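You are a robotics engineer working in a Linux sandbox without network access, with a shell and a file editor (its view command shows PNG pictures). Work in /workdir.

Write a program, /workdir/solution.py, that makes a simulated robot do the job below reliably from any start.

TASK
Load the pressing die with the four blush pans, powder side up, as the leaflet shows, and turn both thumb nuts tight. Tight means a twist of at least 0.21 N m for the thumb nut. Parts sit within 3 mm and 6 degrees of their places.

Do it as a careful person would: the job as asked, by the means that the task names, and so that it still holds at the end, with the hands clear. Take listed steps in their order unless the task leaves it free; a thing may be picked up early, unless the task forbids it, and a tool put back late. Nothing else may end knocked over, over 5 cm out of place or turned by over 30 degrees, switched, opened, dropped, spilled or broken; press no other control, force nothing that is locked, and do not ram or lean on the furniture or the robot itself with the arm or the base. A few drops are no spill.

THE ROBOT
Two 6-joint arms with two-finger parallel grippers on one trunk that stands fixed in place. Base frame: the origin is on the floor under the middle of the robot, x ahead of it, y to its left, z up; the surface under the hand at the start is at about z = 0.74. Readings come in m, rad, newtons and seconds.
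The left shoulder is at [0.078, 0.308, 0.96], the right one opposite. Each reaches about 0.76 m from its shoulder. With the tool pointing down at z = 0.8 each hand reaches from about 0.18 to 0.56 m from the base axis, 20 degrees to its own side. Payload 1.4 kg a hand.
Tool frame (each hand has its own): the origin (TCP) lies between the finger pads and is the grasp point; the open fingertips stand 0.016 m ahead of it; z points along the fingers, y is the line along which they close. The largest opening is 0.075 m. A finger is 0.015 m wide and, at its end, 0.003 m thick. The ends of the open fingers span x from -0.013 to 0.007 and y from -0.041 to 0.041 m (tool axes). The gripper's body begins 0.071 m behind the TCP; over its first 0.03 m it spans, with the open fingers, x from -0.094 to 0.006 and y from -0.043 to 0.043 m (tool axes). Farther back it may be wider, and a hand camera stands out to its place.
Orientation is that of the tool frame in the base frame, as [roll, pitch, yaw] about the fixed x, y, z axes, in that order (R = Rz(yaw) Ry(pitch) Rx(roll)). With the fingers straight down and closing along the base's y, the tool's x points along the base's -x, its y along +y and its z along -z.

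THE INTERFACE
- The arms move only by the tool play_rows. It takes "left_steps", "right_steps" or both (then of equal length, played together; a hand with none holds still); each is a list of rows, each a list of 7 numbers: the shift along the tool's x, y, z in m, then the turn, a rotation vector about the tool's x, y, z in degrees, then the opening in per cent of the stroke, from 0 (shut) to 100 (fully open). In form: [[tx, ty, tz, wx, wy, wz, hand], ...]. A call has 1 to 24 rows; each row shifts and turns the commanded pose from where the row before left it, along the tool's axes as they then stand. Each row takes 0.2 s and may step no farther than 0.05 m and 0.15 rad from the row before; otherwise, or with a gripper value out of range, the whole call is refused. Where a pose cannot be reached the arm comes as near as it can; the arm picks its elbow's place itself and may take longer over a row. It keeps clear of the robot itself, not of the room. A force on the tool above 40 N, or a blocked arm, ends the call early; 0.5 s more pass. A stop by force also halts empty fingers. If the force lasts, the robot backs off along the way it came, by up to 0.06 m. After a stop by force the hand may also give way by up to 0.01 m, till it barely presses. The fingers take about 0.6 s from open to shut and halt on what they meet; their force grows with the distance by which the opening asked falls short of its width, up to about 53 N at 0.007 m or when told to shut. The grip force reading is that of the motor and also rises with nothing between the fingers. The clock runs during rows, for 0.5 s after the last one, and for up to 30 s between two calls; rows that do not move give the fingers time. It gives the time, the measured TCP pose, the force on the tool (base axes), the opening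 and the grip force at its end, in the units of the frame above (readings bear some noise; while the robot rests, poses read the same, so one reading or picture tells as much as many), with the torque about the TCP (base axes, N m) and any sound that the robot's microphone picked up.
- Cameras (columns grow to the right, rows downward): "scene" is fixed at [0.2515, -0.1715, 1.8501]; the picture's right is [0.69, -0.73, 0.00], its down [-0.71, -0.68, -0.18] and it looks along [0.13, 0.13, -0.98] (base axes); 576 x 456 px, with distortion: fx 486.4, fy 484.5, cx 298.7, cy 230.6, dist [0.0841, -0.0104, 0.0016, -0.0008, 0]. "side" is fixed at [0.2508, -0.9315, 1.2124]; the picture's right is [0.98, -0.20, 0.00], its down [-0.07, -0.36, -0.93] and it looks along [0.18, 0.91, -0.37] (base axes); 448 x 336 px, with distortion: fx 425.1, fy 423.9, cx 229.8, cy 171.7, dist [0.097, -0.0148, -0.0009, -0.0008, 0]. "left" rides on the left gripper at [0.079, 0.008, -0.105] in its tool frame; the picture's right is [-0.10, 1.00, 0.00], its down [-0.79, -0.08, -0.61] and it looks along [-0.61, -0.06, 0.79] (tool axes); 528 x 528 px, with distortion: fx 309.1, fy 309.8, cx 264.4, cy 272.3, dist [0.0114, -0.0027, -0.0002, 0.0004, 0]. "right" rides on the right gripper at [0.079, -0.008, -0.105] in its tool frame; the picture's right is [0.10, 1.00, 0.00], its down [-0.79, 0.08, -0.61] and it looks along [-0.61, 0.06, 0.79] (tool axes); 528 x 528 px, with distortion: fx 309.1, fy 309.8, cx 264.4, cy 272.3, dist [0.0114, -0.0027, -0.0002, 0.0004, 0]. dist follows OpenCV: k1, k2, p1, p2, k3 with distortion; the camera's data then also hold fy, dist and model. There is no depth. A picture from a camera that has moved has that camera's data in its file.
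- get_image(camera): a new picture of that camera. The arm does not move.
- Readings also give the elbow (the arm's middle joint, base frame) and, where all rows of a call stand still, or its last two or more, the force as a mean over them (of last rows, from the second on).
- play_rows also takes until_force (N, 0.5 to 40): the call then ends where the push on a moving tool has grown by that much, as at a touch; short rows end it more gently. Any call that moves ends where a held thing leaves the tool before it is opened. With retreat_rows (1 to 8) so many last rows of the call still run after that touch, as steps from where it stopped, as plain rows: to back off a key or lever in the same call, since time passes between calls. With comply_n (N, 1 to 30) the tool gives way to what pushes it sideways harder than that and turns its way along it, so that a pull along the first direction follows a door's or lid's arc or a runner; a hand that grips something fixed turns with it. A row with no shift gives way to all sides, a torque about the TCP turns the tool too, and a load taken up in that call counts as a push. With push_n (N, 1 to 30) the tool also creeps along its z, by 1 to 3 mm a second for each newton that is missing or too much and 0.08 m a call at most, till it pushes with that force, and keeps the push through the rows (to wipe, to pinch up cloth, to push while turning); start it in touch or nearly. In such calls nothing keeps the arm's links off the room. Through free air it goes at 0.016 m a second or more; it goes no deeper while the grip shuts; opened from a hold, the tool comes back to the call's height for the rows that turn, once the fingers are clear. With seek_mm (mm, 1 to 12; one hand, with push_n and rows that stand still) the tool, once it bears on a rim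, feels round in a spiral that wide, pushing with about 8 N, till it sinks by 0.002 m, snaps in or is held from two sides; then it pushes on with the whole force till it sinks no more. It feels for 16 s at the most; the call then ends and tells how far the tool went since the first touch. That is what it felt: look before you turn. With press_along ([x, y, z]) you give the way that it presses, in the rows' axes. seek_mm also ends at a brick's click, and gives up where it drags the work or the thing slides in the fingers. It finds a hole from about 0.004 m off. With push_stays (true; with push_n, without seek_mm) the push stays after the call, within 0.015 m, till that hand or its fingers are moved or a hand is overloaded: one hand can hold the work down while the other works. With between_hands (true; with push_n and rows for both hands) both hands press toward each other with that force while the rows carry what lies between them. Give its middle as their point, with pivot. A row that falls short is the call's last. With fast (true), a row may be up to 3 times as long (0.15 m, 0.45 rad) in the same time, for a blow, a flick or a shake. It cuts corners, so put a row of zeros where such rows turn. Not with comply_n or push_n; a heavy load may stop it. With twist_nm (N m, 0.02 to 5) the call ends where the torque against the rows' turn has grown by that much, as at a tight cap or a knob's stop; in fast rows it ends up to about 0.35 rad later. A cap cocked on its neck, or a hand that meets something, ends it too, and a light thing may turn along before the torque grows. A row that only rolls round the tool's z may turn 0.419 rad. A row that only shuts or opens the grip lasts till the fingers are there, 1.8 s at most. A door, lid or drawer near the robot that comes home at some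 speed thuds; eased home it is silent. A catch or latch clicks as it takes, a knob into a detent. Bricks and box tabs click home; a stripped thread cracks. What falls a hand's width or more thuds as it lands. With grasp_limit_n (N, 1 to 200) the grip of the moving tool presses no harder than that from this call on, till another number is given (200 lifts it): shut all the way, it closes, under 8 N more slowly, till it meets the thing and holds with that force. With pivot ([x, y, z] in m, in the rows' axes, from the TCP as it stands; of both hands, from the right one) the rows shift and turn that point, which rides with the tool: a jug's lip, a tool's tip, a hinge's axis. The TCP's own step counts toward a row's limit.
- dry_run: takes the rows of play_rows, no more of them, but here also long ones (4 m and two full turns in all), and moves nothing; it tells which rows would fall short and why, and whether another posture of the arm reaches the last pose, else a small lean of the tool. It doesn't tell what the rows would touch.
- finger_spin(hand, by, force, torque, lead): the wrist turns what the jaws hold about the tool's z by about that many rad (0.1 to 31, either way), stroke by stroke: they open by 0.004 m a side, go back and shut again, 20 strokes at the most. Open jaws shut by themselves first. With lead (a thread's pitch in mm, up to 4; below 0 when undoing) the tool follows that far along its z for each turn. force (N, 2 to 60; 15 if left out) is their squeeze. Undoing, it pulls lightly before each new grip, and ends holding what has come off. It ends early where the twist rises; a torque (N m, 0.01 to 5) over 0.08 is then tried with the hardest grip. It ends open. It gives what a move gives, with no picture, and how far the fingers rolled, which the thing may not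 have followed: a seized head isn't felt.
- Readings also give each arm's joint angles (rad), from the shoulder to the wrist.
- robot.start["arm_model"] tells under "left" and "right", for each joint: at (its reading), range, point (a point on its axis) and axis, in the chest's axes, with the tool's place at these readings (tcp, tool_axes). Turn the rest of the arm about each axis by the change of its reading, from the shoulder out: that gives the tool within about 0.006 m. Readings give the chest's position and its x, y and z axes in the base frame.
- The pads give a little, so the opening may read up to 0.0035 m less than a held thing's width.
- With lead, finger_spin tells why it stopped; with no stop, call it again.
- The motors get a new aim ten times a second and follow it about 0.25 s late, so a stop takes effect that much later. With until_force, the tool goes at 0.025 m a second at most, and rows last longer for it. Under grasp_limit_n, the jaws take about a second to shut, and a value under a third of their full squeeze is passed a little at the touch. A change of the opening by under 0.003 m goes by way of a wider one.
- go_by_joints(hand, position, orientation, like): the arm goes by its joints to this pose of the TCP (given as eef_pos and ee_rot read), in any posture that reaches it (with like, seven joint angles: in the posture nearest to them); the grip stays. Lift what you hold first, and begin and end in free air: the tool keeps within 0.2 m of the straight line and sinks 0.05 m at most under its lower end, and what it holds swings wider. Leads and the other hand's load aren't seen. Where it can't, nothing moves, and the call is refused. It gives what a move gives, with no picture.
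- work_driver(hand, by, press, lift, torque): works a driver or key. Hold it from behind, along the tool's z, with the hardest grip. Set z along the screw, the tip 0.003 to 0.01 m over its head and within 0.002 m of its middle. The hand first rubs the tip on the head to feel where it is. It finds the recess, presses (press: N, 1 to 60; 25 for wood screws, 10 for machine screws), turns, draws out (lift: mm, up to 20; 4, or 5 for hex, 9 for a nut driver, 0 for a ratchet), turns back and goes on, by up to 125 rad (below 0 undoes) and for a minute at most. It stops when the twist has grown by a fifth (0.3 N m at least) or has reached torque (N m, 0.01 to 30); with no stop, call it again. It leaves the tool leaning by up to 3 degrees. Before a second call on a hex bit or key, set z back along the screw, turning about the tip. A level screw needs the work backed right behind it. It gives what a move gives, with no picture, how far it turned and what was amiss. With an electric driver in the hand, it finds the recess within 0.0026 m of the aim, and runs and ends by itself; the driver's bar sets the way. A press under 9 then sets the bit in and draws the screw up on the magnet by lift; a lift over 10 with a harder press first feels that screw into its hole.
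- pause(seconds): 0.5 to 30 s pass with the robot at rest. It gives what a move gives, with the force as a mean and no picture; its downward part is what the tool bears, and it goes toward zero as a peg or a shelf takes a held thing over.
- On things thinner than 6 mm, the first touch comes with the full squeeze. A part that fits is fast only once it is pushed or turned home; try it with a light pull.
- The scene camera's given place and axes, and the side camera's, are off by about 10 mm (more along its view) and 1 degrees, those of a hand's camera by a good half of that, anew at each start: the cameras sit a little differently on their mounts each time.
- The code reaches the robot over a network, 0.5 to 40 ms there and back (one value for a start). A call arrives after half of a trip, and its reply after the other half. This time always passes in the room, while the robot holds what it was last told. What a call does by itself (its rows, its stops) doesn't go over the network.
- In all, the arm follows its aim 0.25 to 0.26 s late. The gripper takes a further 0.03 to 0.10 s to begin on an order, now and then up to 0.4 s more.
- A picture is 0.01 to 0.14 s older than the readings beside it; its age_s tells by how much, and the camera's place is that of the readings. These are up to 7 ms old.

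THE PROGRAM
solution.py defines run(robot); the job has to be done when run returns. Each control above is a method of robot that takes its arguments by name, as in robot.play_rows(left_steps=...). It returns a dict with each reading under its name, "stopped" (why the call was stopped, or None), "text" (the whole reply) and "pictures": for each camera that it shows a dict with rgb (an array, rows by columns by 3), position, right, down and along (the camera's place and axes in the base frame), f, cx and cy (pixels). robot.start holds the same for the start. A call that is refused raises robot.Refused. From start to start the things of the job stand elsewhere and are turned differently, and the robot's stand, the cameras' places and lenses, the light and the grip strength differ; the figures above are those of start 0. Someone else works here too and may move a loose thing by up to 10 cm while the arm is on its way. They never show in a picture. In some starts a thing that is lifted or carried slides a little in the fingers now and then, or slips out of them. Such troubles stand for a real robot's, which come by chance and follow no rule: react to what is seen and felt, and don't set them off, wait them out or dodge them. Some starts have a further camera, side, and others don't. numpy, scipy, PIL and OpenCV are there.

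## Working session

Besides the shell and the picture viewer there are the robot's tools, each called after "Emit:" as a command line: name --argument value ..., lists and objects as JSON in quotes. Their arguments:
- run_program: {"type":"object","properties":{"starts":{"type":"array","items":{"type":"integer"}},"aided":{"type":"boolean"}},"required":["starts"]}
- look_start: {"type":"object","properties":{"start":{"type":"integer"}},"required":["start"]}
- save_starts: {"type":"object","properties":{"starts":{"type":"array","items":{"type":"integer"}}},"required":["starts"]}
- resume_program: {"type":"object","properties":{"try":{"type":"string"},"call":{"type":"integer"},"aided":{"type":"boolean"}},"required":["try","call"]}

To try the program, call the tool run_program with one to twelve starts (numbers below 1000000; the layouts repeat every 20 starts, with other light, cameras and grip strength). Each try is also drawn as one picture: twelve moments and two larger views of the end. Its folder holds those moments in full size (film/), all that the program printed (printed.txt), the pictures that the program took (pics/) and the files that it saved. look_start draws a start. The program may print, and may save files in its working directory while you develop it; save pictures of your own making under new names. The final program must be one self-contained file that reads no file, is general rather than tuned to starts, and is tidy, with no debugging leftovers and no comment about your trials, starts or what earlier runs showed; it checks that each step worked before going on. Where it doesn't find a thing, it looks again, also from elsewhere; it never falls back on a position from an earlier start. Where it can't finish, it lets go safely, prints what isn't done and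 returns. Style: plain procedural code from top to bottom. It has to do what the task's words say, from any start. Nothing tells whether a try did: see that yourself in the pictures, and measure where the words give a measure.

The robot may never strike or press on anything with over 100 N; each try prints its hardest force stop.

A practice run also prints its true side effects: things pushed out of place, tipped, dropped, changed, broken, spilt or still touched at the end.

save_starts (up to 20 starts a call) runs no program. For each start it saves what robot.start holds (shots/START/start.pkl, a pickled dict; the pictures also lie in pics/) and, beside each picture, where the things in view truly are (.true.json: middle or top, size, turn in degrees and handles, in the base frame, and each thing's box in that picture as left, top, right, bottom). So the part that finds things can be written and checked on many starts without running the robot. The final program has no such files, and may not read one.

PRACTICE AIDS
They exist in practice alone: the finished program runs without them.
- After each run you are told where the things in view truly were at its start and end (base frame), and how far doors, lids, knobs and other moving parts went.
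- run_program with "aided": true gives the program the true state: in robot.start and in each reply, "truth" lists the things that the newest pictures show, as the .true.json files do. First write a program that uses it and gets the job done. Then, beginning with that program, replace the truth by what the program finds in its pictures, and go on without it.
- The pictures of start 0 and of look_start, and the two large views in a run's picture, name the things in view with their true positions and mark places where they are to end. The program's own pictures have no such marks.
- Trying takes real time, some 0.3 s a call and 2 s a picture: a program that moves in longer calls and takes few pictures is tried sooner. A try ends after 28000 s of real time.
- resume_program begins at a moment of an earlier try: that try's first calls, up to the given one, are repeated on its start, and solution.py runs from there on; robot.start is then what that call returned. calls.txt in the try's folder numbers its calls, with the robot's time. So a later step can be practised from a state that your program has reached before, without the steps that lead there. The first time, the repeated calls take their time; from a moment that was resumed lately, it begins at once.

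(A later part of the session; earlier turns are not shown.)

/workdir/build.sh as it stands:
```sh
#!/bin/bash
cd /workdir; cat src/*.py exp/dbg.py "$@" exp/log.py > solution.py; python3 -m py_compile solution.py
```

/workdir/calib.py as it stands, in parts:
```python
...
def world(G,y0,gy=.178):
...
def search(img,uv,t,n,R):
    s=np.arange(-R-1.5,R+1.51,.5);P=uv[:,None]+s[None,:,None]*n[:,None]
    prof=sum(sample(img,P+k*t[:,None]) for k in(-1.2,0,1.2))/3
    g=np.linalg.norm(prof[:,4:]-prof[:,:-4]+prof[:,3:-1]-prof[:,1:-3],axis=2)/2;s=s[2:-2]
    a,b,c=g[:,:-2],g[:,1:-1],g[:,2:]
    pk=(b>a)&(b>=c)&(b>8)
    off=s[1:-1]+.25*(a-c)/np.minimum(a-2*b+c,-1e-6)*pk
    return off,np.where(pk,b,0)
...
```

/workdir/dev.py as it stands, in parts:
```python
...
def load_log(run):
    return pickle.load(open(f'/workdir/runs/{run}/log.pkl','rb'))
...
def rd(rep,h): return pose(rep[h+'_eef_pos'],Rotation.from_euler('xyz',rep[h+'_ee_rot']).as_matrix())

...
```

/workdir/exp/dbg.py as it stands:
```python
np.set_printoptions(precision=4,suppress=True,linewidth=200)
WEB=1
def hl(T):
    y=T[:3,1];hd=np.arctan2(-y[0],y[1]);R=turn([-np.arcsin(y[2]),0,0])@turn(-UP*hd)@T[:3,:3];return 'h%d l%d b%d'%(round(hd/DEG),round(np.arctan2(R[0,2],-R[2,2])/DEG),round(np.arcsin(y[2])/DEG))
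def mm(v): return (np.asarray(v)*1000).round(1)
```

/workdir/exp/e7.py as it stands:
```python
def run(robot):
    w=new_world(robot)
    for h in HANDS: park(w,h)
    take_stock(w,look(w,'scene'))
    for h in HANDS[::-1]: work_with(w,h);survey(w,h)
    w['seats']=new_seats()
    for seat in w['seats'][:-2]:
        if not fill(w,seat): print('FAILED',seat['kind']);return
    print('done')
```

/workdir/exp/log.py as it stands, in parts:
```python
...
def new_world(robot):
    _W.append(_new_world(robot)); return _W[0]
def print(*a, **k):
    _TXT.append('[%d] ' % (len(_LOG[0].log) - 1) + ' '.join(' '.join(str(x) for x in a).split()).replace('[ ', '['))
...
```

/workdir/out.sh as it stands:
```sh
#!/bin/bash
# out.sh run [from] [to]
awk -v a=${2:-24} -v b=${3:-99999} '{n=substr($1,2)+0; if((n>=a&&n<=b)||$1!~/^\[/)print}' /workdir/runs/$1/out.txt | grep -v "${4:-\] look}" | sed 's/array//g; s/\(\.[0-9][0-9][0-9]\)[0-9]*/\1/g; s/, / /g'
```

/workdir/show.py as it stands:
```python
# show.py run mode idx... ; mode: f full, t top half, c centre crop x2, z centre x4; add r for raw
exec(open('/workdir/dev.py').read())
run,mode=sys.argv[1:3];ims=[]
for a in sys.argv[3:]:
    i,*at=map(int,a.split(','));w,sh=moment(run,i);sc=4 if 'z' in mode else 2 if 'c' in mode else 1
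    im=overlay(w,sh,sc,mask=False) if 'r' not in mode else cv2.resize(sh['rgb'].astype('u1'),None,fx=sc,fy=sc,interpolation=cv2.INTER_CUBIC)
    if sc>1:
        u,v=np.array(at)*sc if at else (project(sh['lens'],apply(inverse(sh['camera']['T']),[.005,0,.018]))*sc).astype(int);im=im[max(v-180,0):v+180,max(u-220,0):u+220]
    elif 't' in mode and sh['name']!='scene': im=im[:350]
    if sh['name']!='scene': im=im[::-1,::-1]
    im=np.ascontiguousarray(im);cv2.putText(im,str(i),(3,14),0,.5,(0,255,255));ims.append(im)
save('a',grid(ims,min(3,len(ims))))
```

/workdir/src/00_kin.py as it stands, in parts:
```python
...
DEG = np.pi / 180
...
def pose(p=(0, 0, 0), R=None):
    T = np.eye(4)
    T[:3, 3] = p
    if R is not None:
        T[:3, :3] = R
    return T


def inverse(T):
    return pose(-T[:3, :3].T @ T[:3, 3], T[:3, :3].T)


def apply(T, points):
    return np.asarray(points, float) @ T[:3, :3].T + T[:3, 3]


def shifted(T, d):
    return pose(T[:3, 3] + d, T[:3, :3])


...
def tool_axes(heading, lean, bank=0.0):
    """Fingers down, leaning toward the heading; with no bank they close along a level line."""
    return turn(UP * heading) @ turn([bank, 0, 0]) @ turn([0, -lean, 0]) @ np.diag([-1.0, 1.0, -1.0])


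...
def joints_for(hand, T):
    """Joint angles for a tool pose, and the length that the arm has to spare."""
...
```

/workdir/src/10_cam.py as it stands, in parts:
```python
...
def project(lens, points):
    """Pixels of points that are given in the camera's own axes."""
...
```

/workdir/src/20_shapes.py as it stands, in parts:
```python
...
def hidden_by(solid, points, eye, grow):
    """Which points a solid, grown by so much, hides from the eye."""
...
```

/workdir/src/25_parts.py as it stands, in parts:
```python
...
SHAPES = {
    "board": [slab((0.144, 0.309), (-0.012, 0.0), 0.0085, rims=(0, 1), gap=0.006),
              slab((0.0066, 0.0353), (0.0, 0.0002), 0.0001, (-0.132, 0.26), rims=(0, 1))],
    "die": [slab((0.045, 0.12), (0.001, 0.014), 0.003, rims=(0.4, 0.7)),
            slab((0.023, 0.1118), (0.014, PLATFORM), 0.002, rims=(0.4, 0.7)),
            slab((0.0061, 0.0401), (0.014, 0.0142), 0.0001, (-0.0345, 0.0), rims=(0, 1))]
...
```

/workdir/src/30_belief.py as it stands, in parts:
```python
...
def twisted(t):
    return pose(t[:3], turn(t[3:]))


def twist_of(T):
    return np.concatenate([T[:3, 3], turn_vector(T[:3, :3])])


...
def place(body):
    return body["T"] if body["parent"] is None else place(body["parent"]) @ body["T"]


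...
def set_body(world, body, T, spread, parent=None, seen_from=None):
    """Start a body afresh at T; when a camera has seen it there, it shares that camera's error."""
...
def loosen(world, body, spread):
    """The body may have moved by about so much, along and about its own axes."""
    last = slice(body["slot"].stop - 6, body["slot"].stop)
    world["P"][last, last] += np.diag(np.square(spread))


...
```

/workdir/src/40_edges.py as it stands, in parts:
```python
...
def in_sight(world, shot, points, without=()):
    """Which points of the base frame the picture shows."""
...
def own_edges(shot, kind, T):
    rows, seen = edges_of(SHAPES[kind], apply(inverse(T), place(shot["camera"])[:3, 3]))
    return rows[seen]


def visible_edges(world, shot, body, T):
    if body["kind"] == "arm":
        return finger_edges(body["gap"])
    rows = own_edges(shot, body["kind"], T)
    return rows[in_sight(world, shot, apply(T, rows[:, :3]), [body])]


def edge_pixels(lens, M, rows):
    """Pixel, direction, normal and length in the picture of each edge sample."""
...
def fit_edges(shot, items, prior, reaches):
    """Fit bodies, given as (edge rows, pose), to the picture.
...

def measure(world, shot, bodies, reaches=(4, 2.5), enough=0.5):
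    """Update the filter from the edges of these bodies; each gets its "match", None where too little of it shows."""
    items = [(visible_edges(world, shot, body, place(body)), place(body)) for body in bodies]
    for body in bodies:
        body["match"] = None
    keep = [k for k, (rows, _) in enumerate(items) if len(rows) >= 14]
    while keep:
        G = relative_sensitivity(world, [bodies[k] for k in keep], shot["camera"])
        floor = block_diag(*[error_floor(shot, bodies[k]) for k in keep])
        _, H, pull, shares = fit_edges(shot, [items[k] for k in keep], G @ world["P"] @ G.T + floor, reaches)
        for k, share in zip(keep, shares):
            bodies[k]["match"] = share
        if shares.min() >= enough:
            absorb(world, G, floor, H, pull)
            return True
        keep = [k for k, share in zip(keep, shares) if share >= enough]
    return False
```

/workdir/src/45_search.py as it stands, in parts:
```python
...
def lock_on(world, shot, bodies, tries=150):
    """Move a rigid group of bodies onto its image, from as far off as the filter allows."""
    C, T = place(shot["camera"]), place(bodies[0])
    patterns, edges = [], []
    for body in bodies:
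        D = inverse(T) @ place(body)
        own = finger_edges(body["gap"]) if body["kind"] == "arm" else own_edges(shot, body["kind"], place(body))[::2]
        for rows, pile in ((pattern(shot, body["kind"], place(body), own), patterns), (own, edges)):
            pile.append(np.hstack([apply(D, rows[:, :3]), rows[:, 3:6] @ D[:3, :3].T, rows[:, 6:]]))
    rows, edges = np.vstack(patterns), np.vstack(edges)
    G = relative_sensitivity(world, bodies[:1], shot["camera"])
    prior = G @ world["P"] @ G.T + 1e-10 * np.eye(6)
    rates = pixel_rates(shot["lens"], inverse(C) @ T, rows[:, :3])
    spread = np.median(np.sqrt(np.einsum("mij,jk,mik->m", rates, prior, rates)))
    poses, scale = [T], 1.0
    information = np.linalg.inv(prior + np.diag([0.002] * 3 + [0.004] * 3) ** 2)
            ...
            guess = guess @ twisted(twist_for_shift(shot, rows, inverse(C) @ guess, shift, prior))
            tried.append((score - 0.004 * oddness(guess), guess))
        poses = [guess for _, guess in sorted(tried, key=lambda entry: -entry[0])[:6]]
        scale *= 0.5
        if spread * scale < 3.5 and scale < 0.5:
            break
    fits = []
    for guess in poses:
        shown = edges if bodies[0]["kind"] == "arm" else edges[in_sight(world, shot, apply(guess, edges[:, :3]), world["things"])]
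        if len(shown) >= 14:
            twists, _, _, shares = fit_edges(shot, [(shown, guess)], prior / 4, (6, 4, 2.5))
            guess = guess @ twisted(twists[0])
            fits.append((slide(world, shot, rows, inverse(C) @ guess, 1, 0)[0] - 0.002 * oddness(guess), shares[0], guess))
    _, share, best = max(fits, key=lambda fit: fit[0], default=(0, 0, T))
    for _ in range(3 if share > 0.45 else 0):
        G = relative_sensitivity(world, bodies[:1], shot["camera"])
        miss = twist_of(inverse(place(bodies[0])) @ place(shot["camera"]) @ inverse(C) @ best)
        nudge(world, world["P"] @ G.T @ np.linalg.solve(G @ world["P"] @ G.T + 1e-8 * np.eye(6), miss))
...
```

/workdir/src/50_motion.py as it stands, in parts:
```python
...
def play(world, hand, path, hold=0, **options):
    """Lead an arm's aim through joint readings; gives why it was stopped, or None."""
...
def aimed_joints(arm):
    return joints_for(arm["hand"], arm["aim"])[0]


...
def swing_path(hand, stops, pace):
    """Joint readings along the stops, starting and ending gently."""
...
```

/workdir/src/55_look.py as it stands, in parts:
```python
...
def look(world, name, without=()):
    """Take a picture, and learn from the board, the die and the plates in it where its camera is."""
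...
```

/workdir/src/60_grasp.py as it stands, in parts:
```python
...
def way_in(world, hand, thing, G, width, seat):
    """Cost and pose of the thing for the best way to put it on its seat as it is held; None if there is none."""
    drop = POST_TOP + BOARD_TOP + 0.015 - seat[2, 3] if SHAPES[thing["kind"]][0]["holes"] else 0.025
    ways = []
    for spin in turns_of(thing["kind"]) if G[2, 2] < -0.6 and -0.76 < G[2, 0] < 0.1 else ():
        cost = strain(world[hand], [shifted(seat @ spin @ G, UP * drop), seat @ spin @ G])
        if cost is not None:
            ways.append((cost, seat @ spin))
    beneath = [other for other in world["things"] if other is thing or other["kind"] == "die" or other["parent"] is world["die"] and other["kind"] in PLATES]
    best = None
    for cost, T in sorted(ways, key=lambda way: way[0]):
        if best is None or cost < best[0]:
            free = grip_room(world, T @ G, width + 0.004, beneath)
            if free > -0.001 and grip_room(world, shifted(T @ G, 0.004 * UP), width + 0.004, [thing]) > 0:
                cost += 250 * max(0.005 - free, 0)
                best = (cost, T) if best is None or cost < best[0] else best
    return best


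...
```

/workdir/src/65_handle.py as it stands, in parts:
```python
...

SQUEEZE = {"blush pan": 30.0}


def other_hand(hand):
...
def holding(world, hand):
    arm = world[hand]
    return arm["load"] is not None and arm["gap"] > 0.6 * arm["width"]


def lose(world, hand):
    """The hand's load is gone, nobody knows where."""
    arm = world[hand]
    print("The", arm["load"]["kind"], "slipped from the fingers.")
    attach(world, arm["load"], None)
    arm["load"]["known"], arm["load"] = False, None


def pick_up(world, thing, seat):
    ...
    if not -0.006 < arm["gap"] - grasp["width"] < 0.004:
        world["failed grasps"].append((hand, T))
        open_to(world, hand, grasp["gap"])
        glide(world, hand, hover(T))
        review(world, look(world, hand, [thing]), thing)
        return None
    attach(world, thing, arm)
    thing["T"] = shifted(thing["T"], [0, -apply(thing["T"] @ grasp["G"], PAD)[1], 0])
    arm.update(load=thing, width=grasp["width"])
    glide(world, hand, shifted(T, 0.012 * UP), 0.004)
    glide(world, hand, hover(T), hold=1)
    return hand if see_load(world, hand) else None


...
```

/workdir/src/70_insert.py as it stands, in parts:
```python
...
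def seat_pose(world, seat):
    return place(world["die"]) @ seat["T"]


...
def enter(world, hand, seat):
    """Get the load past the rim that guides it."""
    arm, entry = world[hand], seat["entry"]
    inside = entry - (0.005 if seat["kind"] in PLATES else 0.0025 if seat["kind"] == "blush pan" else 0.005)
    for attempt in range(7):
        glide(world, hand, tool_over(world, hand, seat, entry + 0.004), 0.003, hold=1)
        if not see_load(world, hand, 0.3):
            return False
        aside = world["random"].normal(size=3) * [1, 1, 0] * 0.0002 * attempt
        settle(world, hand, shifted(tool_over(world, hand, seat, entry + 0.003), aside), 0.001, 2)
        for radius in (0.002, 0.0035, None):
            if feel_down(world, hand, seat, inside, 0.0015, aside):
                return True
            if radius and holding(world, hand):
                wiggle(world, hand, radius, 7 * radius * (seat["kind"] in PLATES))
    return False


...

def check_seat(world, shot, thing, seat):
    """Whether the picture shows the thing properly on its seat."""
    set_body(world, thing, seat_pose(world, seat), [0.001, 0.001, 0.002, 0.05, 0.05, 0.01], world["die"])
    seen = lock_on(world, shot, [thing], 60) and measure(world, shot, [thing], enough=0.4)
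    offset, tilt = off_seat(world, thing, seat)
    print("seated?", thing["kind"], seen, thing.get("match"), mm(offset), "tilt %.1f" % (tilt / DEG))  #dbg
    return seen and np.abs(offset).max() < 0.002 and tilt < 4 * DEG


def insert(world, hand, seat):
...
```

View /workdir/tmp/a.png

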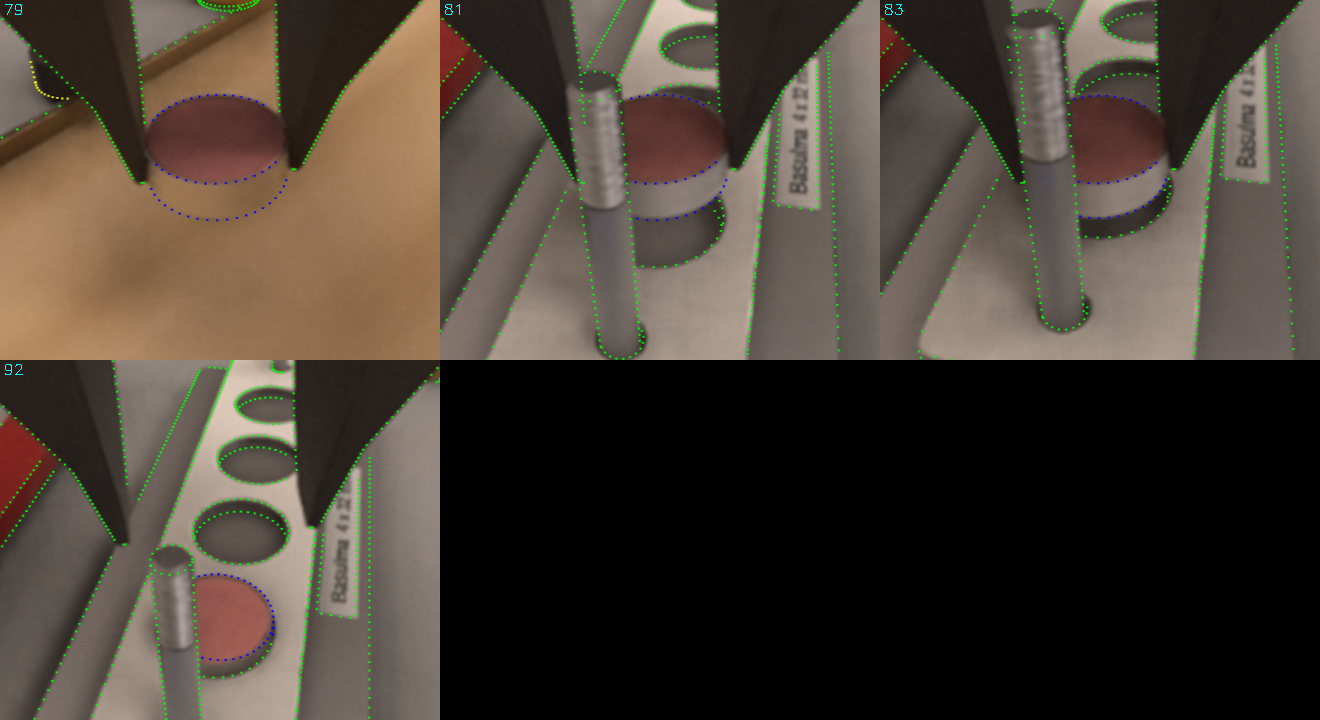

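```bash
cd /workdir && python3 - <<'E'
import re
def sub(f,a,b):
    s=open(f).read(); assert a in s,(f,a); open(f,'w').write(s.replace(a,b,1))
open('tmp/ed.py','w').write('''def sub(f,a,b):
    import glob
    f=glob.glob('/workdir/src/'+f+'*.py')[0] if '/' not in f else f
    s=open(f).read(); assert s.count(a)==1,(f,s.count(a),a); open(f,'w').write(s.replace(a,b,1))
def func(f,name,text):
    import glob,re
    f=glob.glob('/workdir/src/'+f+'*.py')[0]
    s=open(f).read(); m=re.search(r'^def '+name+r'\\(.*?(?=^\\S|\\Z)',s,re.S|re.M)
    m=re.search(r'^def '+name+r'\\([^\\n]*\\n(?:(?:[ \\t][^\\n]*)?\\n)*',s,re.M); assert m,name
    open(f,'w').write(s[:m.start()]+(text.strip('\\n')+'\\n\\n\\n' if text.strip() else '')+s[m.end():])
''')
exec(open('tmp/ed.py').read())
sub('45','''        shown = edges if bodies[0]["kind"] == "arm" else edges[in_sight(world, shot, apply(guess, edges[:, :3]), world["things"])]
''','''        moving = world["things"] if bodies[0]["kind"] == "board" else bodies
        shown = edges if bodies[0]["kind"] == "arm" else edges[in_sight(world, shot, apply(guess, edges[:, :3]), moving)]
''')
sub('45','''own_edges(shot, body["kind"], place(body))[::2]
''','''own_edges(shot, body["kind"], place(body))[::1 + (len(bodies) > 1)]
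''')
sub('40','''def measure(world''','''def misfit(world, shot, thing, spread):
    """By how many pixels a thing's outline lies off its expected place, and the share of it that was found there."""
    T = place(thing)
    rows = visible_edges(world, shot, thing, T)
    if len(rows) < 14:
        return 0.0, 0.0
    twists, _, _, shares = fit_edges(shot, [(rows, T)], np.diag(np.square(spread)), (5, 3, 2.5))
    M = inverse(place(shot["camera"])) @ T
    pixels, _, normal, _ = edge_pixels(shot["lens"], M, rows)
    moved = np.sum(normal * (project(shot["lens"], apply(M @ twisted(twists[0]), rows[:, :3])) - pixels), 1)
    return np.percentile(np.abs(moved), 90), shares[0]


def measure(world''')
func('65','see_load','''
def see_load(world, hand):
    """Measure how the load lies in the fingers, where it may have slid; False if it is gone."""
    load = world[hand]["load"]
    if not holding(world, hand):
        lose(world, hand)
        return False
    before = load["T"]  #dbg
    shot = look(world, hand)
    off, share = misfit(world, shot, load, SLIDE)
    if share > 0.5 and off < 3:
        loosen(world, load, SLIDE * np.clip(0.5 * off - 0.3, 0.1, 1))
        measure(world, shot, [load], enough=0.4)
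    else:
        for size in (2, 5, 10):
            P = world["P"].copy()
            loosen(world, load, size * SLIDE)
            if lock_on(world, shot, [load], 100) and measure(world, shot, [load], enough=0.45):
                break
            world["P"] = P
    print(" load off %.1f share %.2f" % (off, share), load["match"], mm(twist_of(load["T"] @ inverse(before))), "gap %.1f" % (world[hand]["gap"] * 1000))  #dbg
    return True
''')
sub('65','''SQUEEZE = {"blush pan": 30.0}
''','''SQUEEZE = {"blush pan": 30.0}
SLIDE = np.array([0.001] * 3 + [0.03] * 3)
''')
sub('65','''    arm.update(load=thing, width=grasp["width"])
''','''    loosen(world, thing, 0.5 * SLIDE)
    arm.update(load=thing, width=grasp["width"])
''')
sub('70','see_load(world, hand, 0.3)','see_load(world, hand)')
func('70','check_seat','''
def check_seat(world, shot, thing, seat):
    """Whether the picture shows the thing properly on its seat."""
    set_body(world, thing, seat_pose(world, seat), [0.0003] * 3 + [0.003] * 3, world["die"])
    off, share = misfit(world, shot, thing, SLIDE)
    off *= np.linalg.norm(place(thing)[:3, 3] - place(shot["camera"])[:3, 3]) / shot["lens"][0]
    print("seated?", thing["kind"], mm(off), share)  #dbg
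    return share > 0.5 and off < 0.0013
''')
sub('60','''        if cost is not None:
            ways.append((cost, seat @ spin))
''','''        if cost is not None:
            eye = apply(inverse(place(world["die"])) @ seat @ spin @ G, world["cameras"][hand]["T"][:3, 3])
            rim = apply(inverse(place(world["die"])) @ seat, SHAPES[thing["kind"]][0]["rim"][:, :3])
            hidden = np.any([hidden_by(post, rim, eye, 0.001) for post in SHAPES["die"][3:]], 0)
            ways.append((cost + 3 * hidden.mean(), seat @ spin))
''')
E
./build.sh exp/e7.py
```

```text
(no output)
```

Emit:
run_program --starts '[10]'

```text
start 10: the program ran to its end; ended at 306 s after 197 calls; force stops 0; side effects: none; picture: runs/011_start10/film.png
truly, at the start (base frame, m): nest plate middle [0.55, 0.352, 0.763], turned 0.0 degrees; guide plate middle [0.55, 0.268, 0.767], turned 0.0 degrees; pressure bar middle [0.65, 0.09, 0.766], turned -90.0 degrees; blush pan middle [0.259, -0.087, 0.745], turned -70.0 degrees; brass punch middle [0.594, -0.138, 0.765], turned 125.0 degrees; blush pan middle [0.316, 0.029, 0.745], turned 90.0 degrees; brass punch middle [0.417, -0.094, 0.765], turned 24.0 degrees; blush pan middle [0.446, -0.21, 0.757], turned -165.0 degrees; brass punch middle [0.652, -0.26, 0.753], turned -45.0 degrees; blush pan middle [0.528, -0.178, 0.757], turned -15.0 degrees; brass punch middle [0.471, -0.072, 0.765], turned 11.0 degrees; thrust collar middle [0.408, 0.169, 0.757], turned -140.0 degrees; thrust collar middle [0.33, 0.216, 0.745], turned -1.0 degrees; thumb nut middle [0.533, -0.091, 0.76], turned 92.0 degrees; thumb nut middle [0.411, 0.002, 0.76], turned 12.0 degrees; pink face cloth middle [0.256, -0.615, 0.761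], its own corners [[0.233, -0.526, 0.743], [0.288, -0.619, 0.743], [0.258, -0.723, 0.743], [0.162, -0.572, 0.743]], 33% lying open
truly, at the end (base frame, m): nest plate middle [0.545, 0.09, 0.777], turned -90.0 degrees; guide plate middle [0.55, 0.268, 0.767], turned 0.0 degrees; pressure bar middle [0.65, 0.09, 0.766], turned -90.0 degrees; blush pan middle [0.545, 0.069, 0.779], turned -57.0 degrees; brass punch middle [0.594, -0.138, 0.765], turned 125.0 degrees; blush pan middle [0.545, 0.153, 0.779], turned -148.0 degrees; brass punch middle [0.417, -0.094, 0.765], turned 24.0 degrees; blush pan middle [0.545, 0.111, 0.779], turned -135.0 degrees; brass punch middle [0.652, -0.26, 0.753], turned -45.0 degrees; blush pan middle [0.426, -0.316, 0.75], turned -37.0 degrees; brass punch middle [0.471, -0.072, 0.765], turned 11.0 degrees; thrust collar middle [0.408, 0.169, 0.757], turned -140.0 degrees; thrust collar middle [0.33, 0.216, 0.745], turned -1.0 degrees; thumb nut middle [0.533, -0.091, 0.76], turned 92.0 degrees; thumb nut middle [0.474, 0.076, 0.76], turned 4.0 degrees; pink face cloth middle [0.256, -0.615, 0.761], its own corners [[0.233, -0.526, 0.743], [0.288, -0.619, 0.743], [0.258, -0.723, 0.743], [0.162, -0.572, 0.743]], 33% lying open
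[197] FAILED blush pan cpu 34
```

```bash
cd /workdir && ./out.sh 011_start10 67
```

```text
[67] review blush pan 1.46 (([315.2 24.9 744.5]) ([0. -0. 1.]))
[72] gripped gap 30.4 of 32.0 off [-0.3 -0.5 0.2] [-0.04 0.11 -0.07] 25.3
[75] load off 2.2 share 0.90 0.900 [-0.7 -0. -0.5 5. 2.1 -2.7] gap 30.4
[78] load off 1.2 share 0.96 0.942 [0. 0.1 -0.3 3.8 -13.7 -2.2] gap 30.4
[80] load off 1.1 share 0.95 0.973 [-0.2 0. 0.5 0.5 7.2 -0.2] gap 30.4
[88] down [0.3 -0.2 4.4] lag [-0.2 -2.2 3.2] [0.2 -1.1 5.8]
[89] wiggled [0.5 0.1 4.2] lag [-0.1 -1.9 3. ] [-1.9 0.8 4.1]
[90] down [0.2 -0.3 4. ] lag [0. -2.2 4.1] [-0.4 0.4 4.7]
[90] down [0.2 -0.3 4. ] lag [0. -2.2 4.1] [-0.4 0.4 4.7]
[90] down [0.2 -0.3 4. ] lag [0. -2.2 4.1] [-0.4 0.4 4.7]
[94] seated? blush pan 0.7 0.894
[94] pick blush pan right [0.527 -0.183 0.757] h19 l42 b0 cost 1.2
[97] review blush pan 1.52 (([526.1 -182.6 756.5]) ([0. 0. 1.]))
[102] gripped gap 30.4 of 32.0 off [0.5 -0. 0.2] [-0.08 0. -0.01] 25.9
[105] load off 3.3 share 0.94 0.978 [-2.4 -0.1 1.1 -49.3 -13.3 -105.4] gap 30.4
[107] load off 0.3 share 0.91 0.931 [-0.3 -0. 0.4 0. -2.8 -0.1] gap 30.4
[107] put down [0.42 -0.32 0.745] [0. 0. 1.] h-3 l41 b2
[113] review blush pan 0.18 (([459.6 -330.1 745.1]) ([0. -0. 1.]))
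[113] pick blush pan right [0.445 -0.213 0.757] h15 l42 b0 cost 0.7
[115] review blush pan 1.53 (([443.3 -214.1 757.6]) ([-0. -0. 1.]))
[121] gripped gap 30.7 of 32.0 off [0.8 0.4 -0.2] [-0.17 0.07 -0.01] 26.2
[124] load off 1.5 share 0.91 0.936 [-0.6 0.1 -0. 2.2 4.8 -0.8] gap 30.7
[127] load off 0.3 share 0.93 0.891 [-0. 0. 0.1 0.1 1.2 0.2] gap 30.7
[129] load off 0.3 share 0.93 0.912 [-0. 0. 0. 0.8 -1.5 -0.7] gap 30.7
[136] down [1.2 0.1 3.9] lag [1.8 0.4 2.9] [1.6 0.9 0.3]
[136] down [1.2 0.1 3.9] lag [1.8 0.4 2.9] [1.6 0.9 0.3]
[137] down [0.9 0.1 3.7] lag [2.7 0.5 4.1] [2.5 0.9 2.2]
[141] seated? blush pan 0.4 0.947
[141] pick blush pan right [0.259 -0.089 0.745] h59 l36 b0 cost 0.7
[143] review blush pan 1.48 (([257.8 -87.9 744.7]) ([0. 0. 1.]))
[150] gripped gap 30.4 of 32.0 off [-0.8 -0.7 -0.6] [-0.02 -0.22 0.12] 26.2
[153] load off 1.6 share 1.00 1.0 [-0.6 -0. -0.2 -5.9 -8.5 4.8] gap 30.4
[155] load off 0.5 share 0.89 0.891 [-0. 0.1 0.1 2.7 -1.4 -2.2] gap 30.4
[157] load off 0.2 share 0.97 0.986 [-0.1 0.1 0.1 1.2 -0.2 -0.8] gap 30.4
[162] down [1.7 0.6 5. ] lag [1.8 -0.4 3.3] [1. 1.2 4.4]
[163] wiggled [2.4 2. 4.9] lag [2.5 0.9 3.2] [1.3 0.6 2.4]
[164] down [1.3 1.7 4.9] lag [3.7 2.4 4.7] [0.9 0.9 1.9]
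[165] wiggled [0.5 0.4 4.3] lag [2.9 1.2 4.1] [-2.2 -1.4 1.6]
[165] down [0.5 0.4 4.3] lag [2.9 1.2 4.1] [-2.2 -1.4 1.6]
[167] load off 0.3 share 0.91 0.924 [-0.1 0.1 0.1 1.4 1.2 -0.9] gap 30.4
[175] down [1. 1. 4.3] lag [3.1 0. 3.4] [2.4 1.3 5.6]
[176] wiggled [1.1 2. 4.8] lag [3.1 1. 3.9] [0.9 1.4 2.3]
[176] down [1.1 2. 4.8] lag [3.1 1. 3.9] [0.9 1.4 2.3]
[177] wiggled [1.4 1.7 4.7] lag [3.4 0.7 3.8] [2. 0.8 3.5]
[177] down [1.4 1.7 4.7] lag [3.4 0.7 3.8] [2. 0.8 3.5]
[179] load off 0.3 share 1.00 1.0 [-0.1 0. 0.1 0.5 2.2 -0.3] gap 30.4
[185] down [0.9 0.5 4.3] lag [1. -0.2 3.7] [0.4 0.4 2. ]
[186] wiggled [2.3 0.8 4.1] lag [2.4 0.2 3.5] [-1.1 -0.7 1.5]
[186] down [2.3 0.8 4.1] lag [2.4 0.2 3.5] [-1.1 -0.7 1.5]
[186] down [2.3 0.8 4.1] lag [2.4 0.2 3.5] [-1.1 -0.7 1.5]
[186] down [2.3 0.8 4.1] lag [2.4 0.2 3.5] [-1.1 -0.7 1.5]
[190] seated? blush pan 1.0 0.957
[197] FAILED blush pan
```

```bash
cd /workdir && export OMP_NUM_THREADS=1 && python3 show.py 011_start10 c 97 105 107 113 167 190; ls runs/011_start10; sed -n 108,116p runs/011_start10/calls.txt | cut -c1-200
```

```text
calls.txt
film
film.png
log.pkl
out.txt
pics
printed.txt
solution.py
108 174.6 s play_rows
109 176.1 s play_rows
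110 178.1 s play_rows
111 179.8 s play_rows
112 181.5 s play_rows
113 181.5 s get_image
114 184.5 s play_rows
115 184.5 s get_image
116 186.3 s play_rows
```

View /workdir/tmp/a.png

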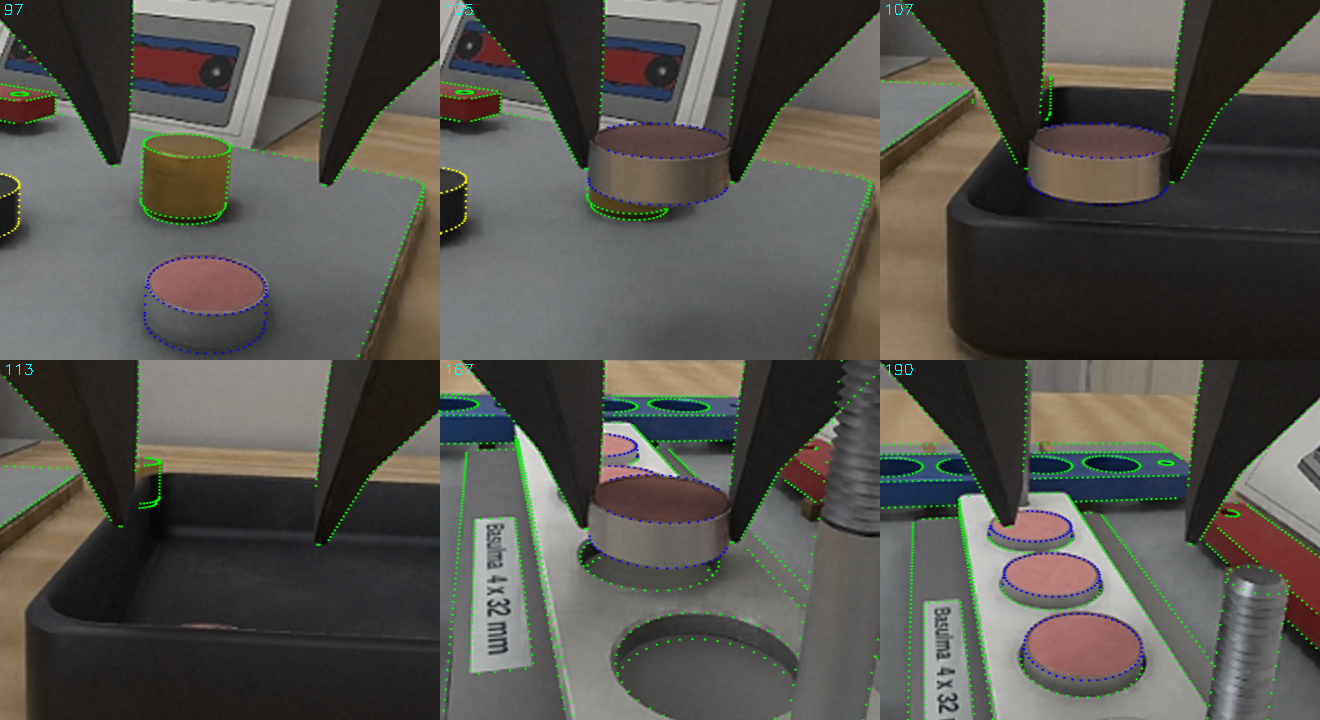

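```bash
cd /workdir && export OMP_NUM_THREADS=1 && cat > tmp/t_band.py <<'E'
exec(open('/workdir/dev.py').read())
log,_=load_log(sys.argv[1]);h=sys.argv[2];a,b=int(sys.argv[3]),int(sys.argv[4])
aim=rd(log[0][2],h);q0=joints_for(h,aim)[0];a0=q0
for i,(n,k,rep) in enumerate(log):
    if n=='play_rows' and h+'_steps' in k:
        for r in k[h+'_steps']: aim=aim@twisted(np.r_[r[:3],np.array(r[3:6])*DEG])
        q=joints_for(h,rd(rep,h))[0];qa=joints_for(h,aim)[0]
        if a<=i<=b: print(i,len(k[h+'_steps']),' | '.join('%6.1f %5.1f'%(np.clip(1000*(q-q0)[j],-99,99),1000*(qa-q)[j]) for j in range(6)),np.round(rep[h+'_wrist_force'],0))
        q0=q;a0=qa
E
python3 tmp/t_band.py 011_start10 right 142 176; grep -n tray runs/011_start10/out.txt
```

```text
142 13   72.9   2.3 |  -99.0  -5.2 |   99.0  -5.3 |  -99.0   8.6 |  -87.1  -2.1 |  -99.0  -4.7 [0. 0. 0.]
144 5   18.7   6.0 |   99.0   6.2 |    2.5 -12.6 |  -99.0  12.2 |    4.3   4.7 |    7.0   2.7 [ 0. -1.  1.]
146 3   12.9   1.2 |   99.0   2.8 |   -8.2  -7.9 |  -93.0   8.5 |    6.0   2.7 |    6.6   2.0 [-1. -0.  2.]
147 3    4.3  -0.9 |   12.3   2.9 |  -11.5  -4.0 |    3.9   3.3 |    2.5   2.0 |    1.0   4.9 [ 0. -1.  0.]
148 2   -9.0   6.8 |   -1.0   6.7 |    1.1  -3.4 |    0.2  -1.4 |   -6.7   8.5 |    3.0   4.9 [-0.  0. -0.]
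149 2    3.4   9.4 |    4.2   6.0 |    1.7  -4.3 |   -6.2   0.1 |    1.6  12.0 |   -0.4   6.0 [ 0. -1.  0.]
150 4    2.5   6.9 |    1.3   4.7 |    3.2  -7.5 |   -3.8   3.9 |    1.8  10.3 |    1.8   4.2 [ 1. -1. -0.]
151 4   -4.5   4.8 |  -75.2   6.4 |   -8.6  -3.4 |   84.4  -5.8 |   -2.8   6.6 |   -3.5   0.8 [ 0. -1. -0.]
152 6  -22.6  11.2 |  -99.0   5.7 |    5.8  -0.6 |   99.0 -10.7 |  -11.2   8.5 |  -15.1   2.5 [-0.  0. -2.]
154 18  -99.0  -0.5 |   99.0  14.2 |  -99.0 -20.0 |   99.0   8.5 |  -99.0  -1.3 |  -99.0  -0.6 [-2. -1.  1.]
156 5   -1.6  -0.9 |   16.5  12.8 |    6.6 -13.9 |  -17.3  -1.7 |    0.8  -6.8 |   -1.2   0.3 [1. 0. 1.]
158 3   -4.3   1.8 |    6.2  16.0 |    0.6 -21.8 |  -10.4   7.9 |  -11.9  -1.6 |    2.2  -0.6 [ 0. -0.  1.]
159 2    2.0   1.7 |    0.6  19.9 |    6.2 -35.6 |   -7.5  22.9 |    1.1   0.0 |    1.8  -2.9 [1. 0. 2.]
160 3   -0.4   2.4 |   11.5  16.2 |  -20.7 -26.9 |   21.0  12.1 |   -1.2   3.7 |  -10.3   5.0 [ 3.  2. -1.]
161 3    2.0   1.2 |    7.6   6.8 |   -9.2  -6.6 |    2.4  -5.3 |    5.1   2.2 |    8.2   4.7 [-2. -1.  2.]
162 3   -2.8   2.9 |   -9.3   9.0 |   24.1  -7.8 |  -29.7   2.1 |   -4.4   5.1 |    1.4   3.1 [1. 1. 4.]
163 23    0.7   2.2 |    2.3   6.7 |   -1.7  -6.1 |   -5.8   7.9 |   -1.9   7.0 |   -0.5   3.5 [1. 1. 2.]
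164 3    1.4   1.8 |   -5.3  11.9 |    9.7 -15.3 |   -3.4  24.6 |    2.4   9.3 |   -0.9   3.2 [1. 1. 2.]
165 23   -0.6   2.4 |   -1.1  13.0 |    2.1 -17.4 |    4.3  20.3 |    1.9   7.4 |    2.8   0.4 [-2. -1.  2.]
166 5   -2.6   2.6 |   -4.1   4.5 |  -21.4  -5.0 |   28.7   0.5 |   -1.1   2.7 |   -1.7  -2.6 [-2. -1.  1.]
168 3    2.6   2.3 |   -0.7   6.4 |   16.0 -16.9 |   -5.5   2.7 |   -1.6   3.5 |   -0.3  -2.3 [2. 0. 0.]
169 3    1.2   1.4 |   -0.7   8.7 |  -12.2 -13.5 |   -0.7   4.5 |    3.3   0.8 |    0.7  -2.8 [-3. -2.  0.]
170 3   -1.0   1.5 |    0.9   9.9 |    8.6 -21.9 |   -0.2   8.6 |   -2.7   0.8 |   -2.0  -1.2 [ 2.  1. -1.]
171 3    0.9   0.9 |    1.9  13.3 |   -2.5 -22.5 |   -5.6   8.9 |    1.9  -1.0 |    0.8  -0.3 [-2. -1.  1.]
172 3   -0.4   0.6 |    0.7  15.8 |    2.6 -26.1 |    0.2   9.7 |   -1.6  -1.3 |   -0.2   0.7 [0. 1. 0.]
173 3    0.1   0.4 |    3.7  16.1 |   -1.3 -26.4 |   -5.4  12.3 |    0.7  -2.3 |    1.2   0.4 [-2. -1. -1.]
174 3   -2.6   2.7 |    9.4   8.6 |  -12.7 -12.2 |    4.1   7.4 |   -5.1   1.8 |    0.1   0.1 [-3. -2.  2.]
175 3    1.1   4.0 |   -7.9  10.5 |   17.8 -14.0 |  -15.9  15.4 |   -0.5   6.3 |   -0.6   0.4 [2. 1. 6.]
176 23    1.5   2.5 |   -3.2  13.7 |    6.5 -20.5 |   -8.6  24.0 |    0.3   6.1 |   -0.6   1.0 [1. 1. 2.]
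```

```bash
cd /workdir && export OMP_NUM_THREADS=1 && cat > tmp/t_band.py <<'E'
exec(open('/workdir/dev.py').read())
log,_=load_log(sys.argv[1]);h=sys.argv[2];a,b=int(sys.argv[3]),int(sys.argv[4])
aim=rd(log[0][2],h);q0=joints_for(h,aim)[0];a0=q0
for i,(n,k,rep) in enumerate(log):
    if n=='play_rows' and h+'_steps' in k:
        for r in k[h+'_steps']: aim=aim@twisted(np.r_[r[:3],np.array(r[3:6])*DEG])
        q=joints_for(h,rd(rep,h))[0];qa=joints_for(h,aim)[0]
        qr=np.array(rep[h+'_joint angles'])[[0,1,3,4,5,6]]
        if a<=i<=b: print(i,'q-qr',mm(q-qr),'daim',mm(qa-a0),'dq',mm(q-q0))
        q0=q;a0=qa
print(log[148][2]['text'])
E
python3 tmp/t_band.py 011_start10 right 146 150
```

```text
146 q-qr [-0.1  0.3 -1.6  2.2 -0.7 -1. ] daim [  8.   98.6  -3.5 -96.7   4.    5.9] dq [ 12.9 102.   -8.2 -93.    6.    6.6]
147 q-qr [ 0.2 -0.3 -1.1  1.1  0.8 -0. ] daim [ 2.2 12.5 -7.6 -1.3  1.7  3.8] dq [  4.3  12.3 -11.5   3.9   2.5   1. ]
148 q-qr [ 0.2  0.7 -0.  -0.7 -1.  -0.1] daim [-1.3  2.8  1.7 -4.5 -0.2  3. ] dq [-9.  -1.   1.1  0.2 -6.7  3. ]
149 q-qr [-1.5 -0.1 -0.3  0.1 -1.4 -0.5] daim [ 5.9  3.6  0.8 -4.8  5.1  0.6] dq [ 3.4  4.2  1.7 -6.2  1.6 -0.4]
150 q-qr [ 1.  -0.8 -0.1  0.3  0.4  1.3] daim [0. 0. 0. 0. 0. 0.] dq [ 2.5  1.3  3.2 -3.8  1.8  1.8]
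clock: 224.8
left_eef_pos: [0.1973, 0.5416, 1.0024]
left_ee_rot: [3.101, 0.011, -2.232]
left_wrist_force: [0.3, 0.0, -0.6]
left_wrist_torque: [-0.03, 0.0, 0.0]
left_finger_gap: 0.0383
left_gripper_force: 0.0
left_joint angles: [-1.014, 0.178, 0.0, 1.541, 1.407, 1.609, -0.105]
left_elbow: [0.0952, 0.3571, 1.22]
right_eef_pos: [0.2509, -0.0774, 0.7695]
right_ee_rot: [3.138, 0.696, -2.086]
right_wrist_force: [-0.4, 0.0, -0.5]
right_wrist_torque: [0.04, -0.06, -0.01]
right_finger_gap: 0.0446
right_gripper_force: 0.1
right_joint angles: [0.796, 0.234, 0.0, 2.763, -0.534, 1.403, -0.201]
right_elbow: [0.1172, -0.2419, 1.2171]
right joints allow a turn about the tool's z of: [0.0, -0.524]
chest position: [-0.0001, -0.0001, 0.9601]
chest axes: [[1.0, 0.0, 0.0], [0.0, 1.0, 0.0], [0.0, 0.0, 1.0]]
```

```bash
cd /workdir && ls runs; cat exp/e4.py | head -40
```

```text
003_start18
004_start2
005_start2
005_start20
005_start25
006_start2
007_start1
008_start12
008_start13
008_start15
008_start19
008_start2
008_start23
008_start3
008_start5
008_start7
008_start9
009_start10
010_start10
011_start10
def run(robot):
    for h in HANDS: CMD[h]=rd(robot.start,h)
    h='right';GRIP[h]=40
    T=pose([0.545,-0.03,0.88],tool_axes(20*DEG,30*DEG))
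    goj(robot,h,T)
    def wait(s):
        rep=robot.pause(seconds=s);M=rd(rep,h);T=CMD[h]
        print('  wait',rep['clock'],'err mm',((M-T)[:3,3]*1000).round(1),'dq',((joints_for(h,M)[0]-joints_for(h,T)[0])*1000).round(0),rep[h+'_wrist_force'],rep[h+'_wrist_torque'])
    for s in(.5,1,2,4,8): wait(s)
    for d in([0,0,-.01],[.003,0,0],[-.001,0,0],[0,.002,0],[0,-.0005,0]):
        T=shifted(T,d);print(d);go(robot,h,T)
        for s in(1,2,4): wait(s)
    print('dither')
    q=joints_for(h,T)[0]
    for rep_ in range(2):
        go(robot,h,shifted(T,[0,.01*(1-2*rep_),.02]));go(robot,h,T)
        Ts=[T]+[forward(h,q+np.array([1,1,1,3,3,3])*.006*(1-i/12)*(-1)**i)[0] for i in range(13) for _ in range(1+rep_)][:24]
        rows=[]
        for P,Q in zip(Ts,Ts[1:]):
            D=inverse(P)@Q;rows.append([*map(float,D[:3,3]),*map(float,turn_vector(D[:3,:3])/DEG),GRIP[h]])
        robot.play_rows(right_steps=rows);CMD[h]=Ts[-1];wait(.5);wait(2)
    GRIP[h]=5
    print('touch')
    T=pose([0.55,-0.14,0.80],tool_axes(15*DEG,30*DEG));go(robot,h,shifted(T,[0,0,.08]));go(robot,h,T,hold=3)
    rep=go(robot,h,shifted(T,[0,0,-.05]),step=.0025,until_force=4);print(rep['text'],rep[h+'_eef_pos'])
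    CMD[h]=T=rd(rep,h);wait(1)
    for k in range(5): T=shifted(T,[0,0,-.002]);go(robot,h,T,hold=3)
    wait(3);wait(5)
    for k in range(4): T=shifted(T,[0,0,.005]);go(robot,h,T,hold=3)
    wait(3)
```

```bash
cd /workdir && cat > exp/e8.py <<'E'
def run(robot):
    w=new_world(robot);h='right';arm=w[h]
    T=pose([0.5,-0.05,0.87],tool_axes(35*DEG,30*DEG))
    play(w,h,swing_path(h,[arm['q'],joints_for(h,T)[0]],0.04),hold=3)
    def rep(tag): print(tag,'aim',mm(arm['aim'][:3,3]-T[:3,3]),'at',mm(arm['read'][:3,3]-T[:3,3]),'q',mm(arm['q']-joints_for(h,T)[0]).round(0),'lag',mm(aimed_joints(arm)-arm['q']).round(0))
    for k in range(4): play(w,h,[],hold=2);rep('zero')
    for d in ([0,.0004,0],[0,-.0004,0],[.0004,0,0],[-.0004,0,0],[0,0,-.0008]):
        for k in range(7): play(w,h,[joints_for(h,shifted(arm['aim'],d))[0]]);rep('step')
E
./build.sh exp/e8.py
```

```text
(no output)
```

Emit:
run_program --starts '[10]'

```text
start 10: the program ran to its end; ended at 33 s after 40 calls; force stops 0; side effects: none; picture: runs/012_start10/film.png
truly, at the start (base frame, m): nest plate middle [0.55, 0.352, 0.763], turned 0.0 degrees; guide plate middle [0.55, 0.268, 0.767], turned 0.0 degrees; pressure bar middle [0.65, 0.09, 0.766], turned -90.0 degrees; blush pan middle [0.259, -0.087, 0.745], turned -70.0 degrees; brass punch middle [0.594, -0.138, 0.765], turned 125.0 degrees; blush pan middle [0.316, 0.029, 0.745], turned 90.0 degrees; brass punch middle [0.417, -0.094, 0.765], turned 24.0 degrees; blush pan middle [0.446, -0.21, 0.757], turned -165.0 degrees; brass punch middle [0.652, -0.26, 0.753], turned -45.0 degrees; blush pan middle [0.528, -0.178, 0.757], turned -15.0 degrees; brass punch middle [0.471, -0.072, 0.765], turned 11.0 degrees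; thrust collar middle [0.408, 0.169, 0.757], turned -140.0 degrees; thrust collar middle [0.33, 0.216, 0.745], turned -1.0 degrees; thumb nut middle [0.533, -0.091, 0.76], turned 92.0 degrees; thumb nut middle [0.411, 0.002, 0.76], turned 12.0 degrees; pink face cloth middle [0.256, -0.615, 0.761], its own corners [[0.233, -0.526, 0.743], [0.288, -0.619, 0.743], [0.258, -0.723, 0.743], [0.162, -0.572, 0.743]], 33% lying open
truly, at the end (base frame, m): nest plate middle [0.55, 0.352, 0.763], turned 0.0 degrees; guide plate middle [0.55, 0.268, 0.767], turned 0.0 degrees; pressure bar middle [0.65, 0.09, 0.766], turned -90.0 degrees; blush pan middle [0.259, -0.087, 0.745], turned -70.0 degrees; brass punch middle [0.594, -0.138, 0.765], turned 125.0 degrees; blush pan middle [0.316, 0.029, 0.745], turned 90.0 degrees; brass punch middle [0.417, -0.094, 0.765], turned 24.0 degrees; blush pan middle [0.446, -0.21, 0.757], turned -165.0 degrees; brass punch middle [0.652, -0.26, 0.753], turned -45.0 degrees; blush pan middle [0.528, -0.178, 0.757], turned -15.0 degrees; brass punch middle [0.471, -0.072, 0.765], turned 11.0 degrees; thrust collar middle [0.408, 0.169, 0.757], turned -140.0 degrees; thrust collar middle [0.33, 0.216, 0.745], turned -1.0 degrees; thumb nut middle [0.533, -0.091, 0.76], turned 92.0 degrees; thumb nut middle [0.411, 0.002, 0.76], turned 12.0 degrees; die base middle [0.545, 0.09, 0.797], turned -90.0 degrees
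[40] step aim [0. -0. -5.6] at [0.3 -0.7 -4.4] q [-2. 5. 9. -14. 0. 1.] lag [2. 1. 3. -5. -0. -1.] cpu 0
```

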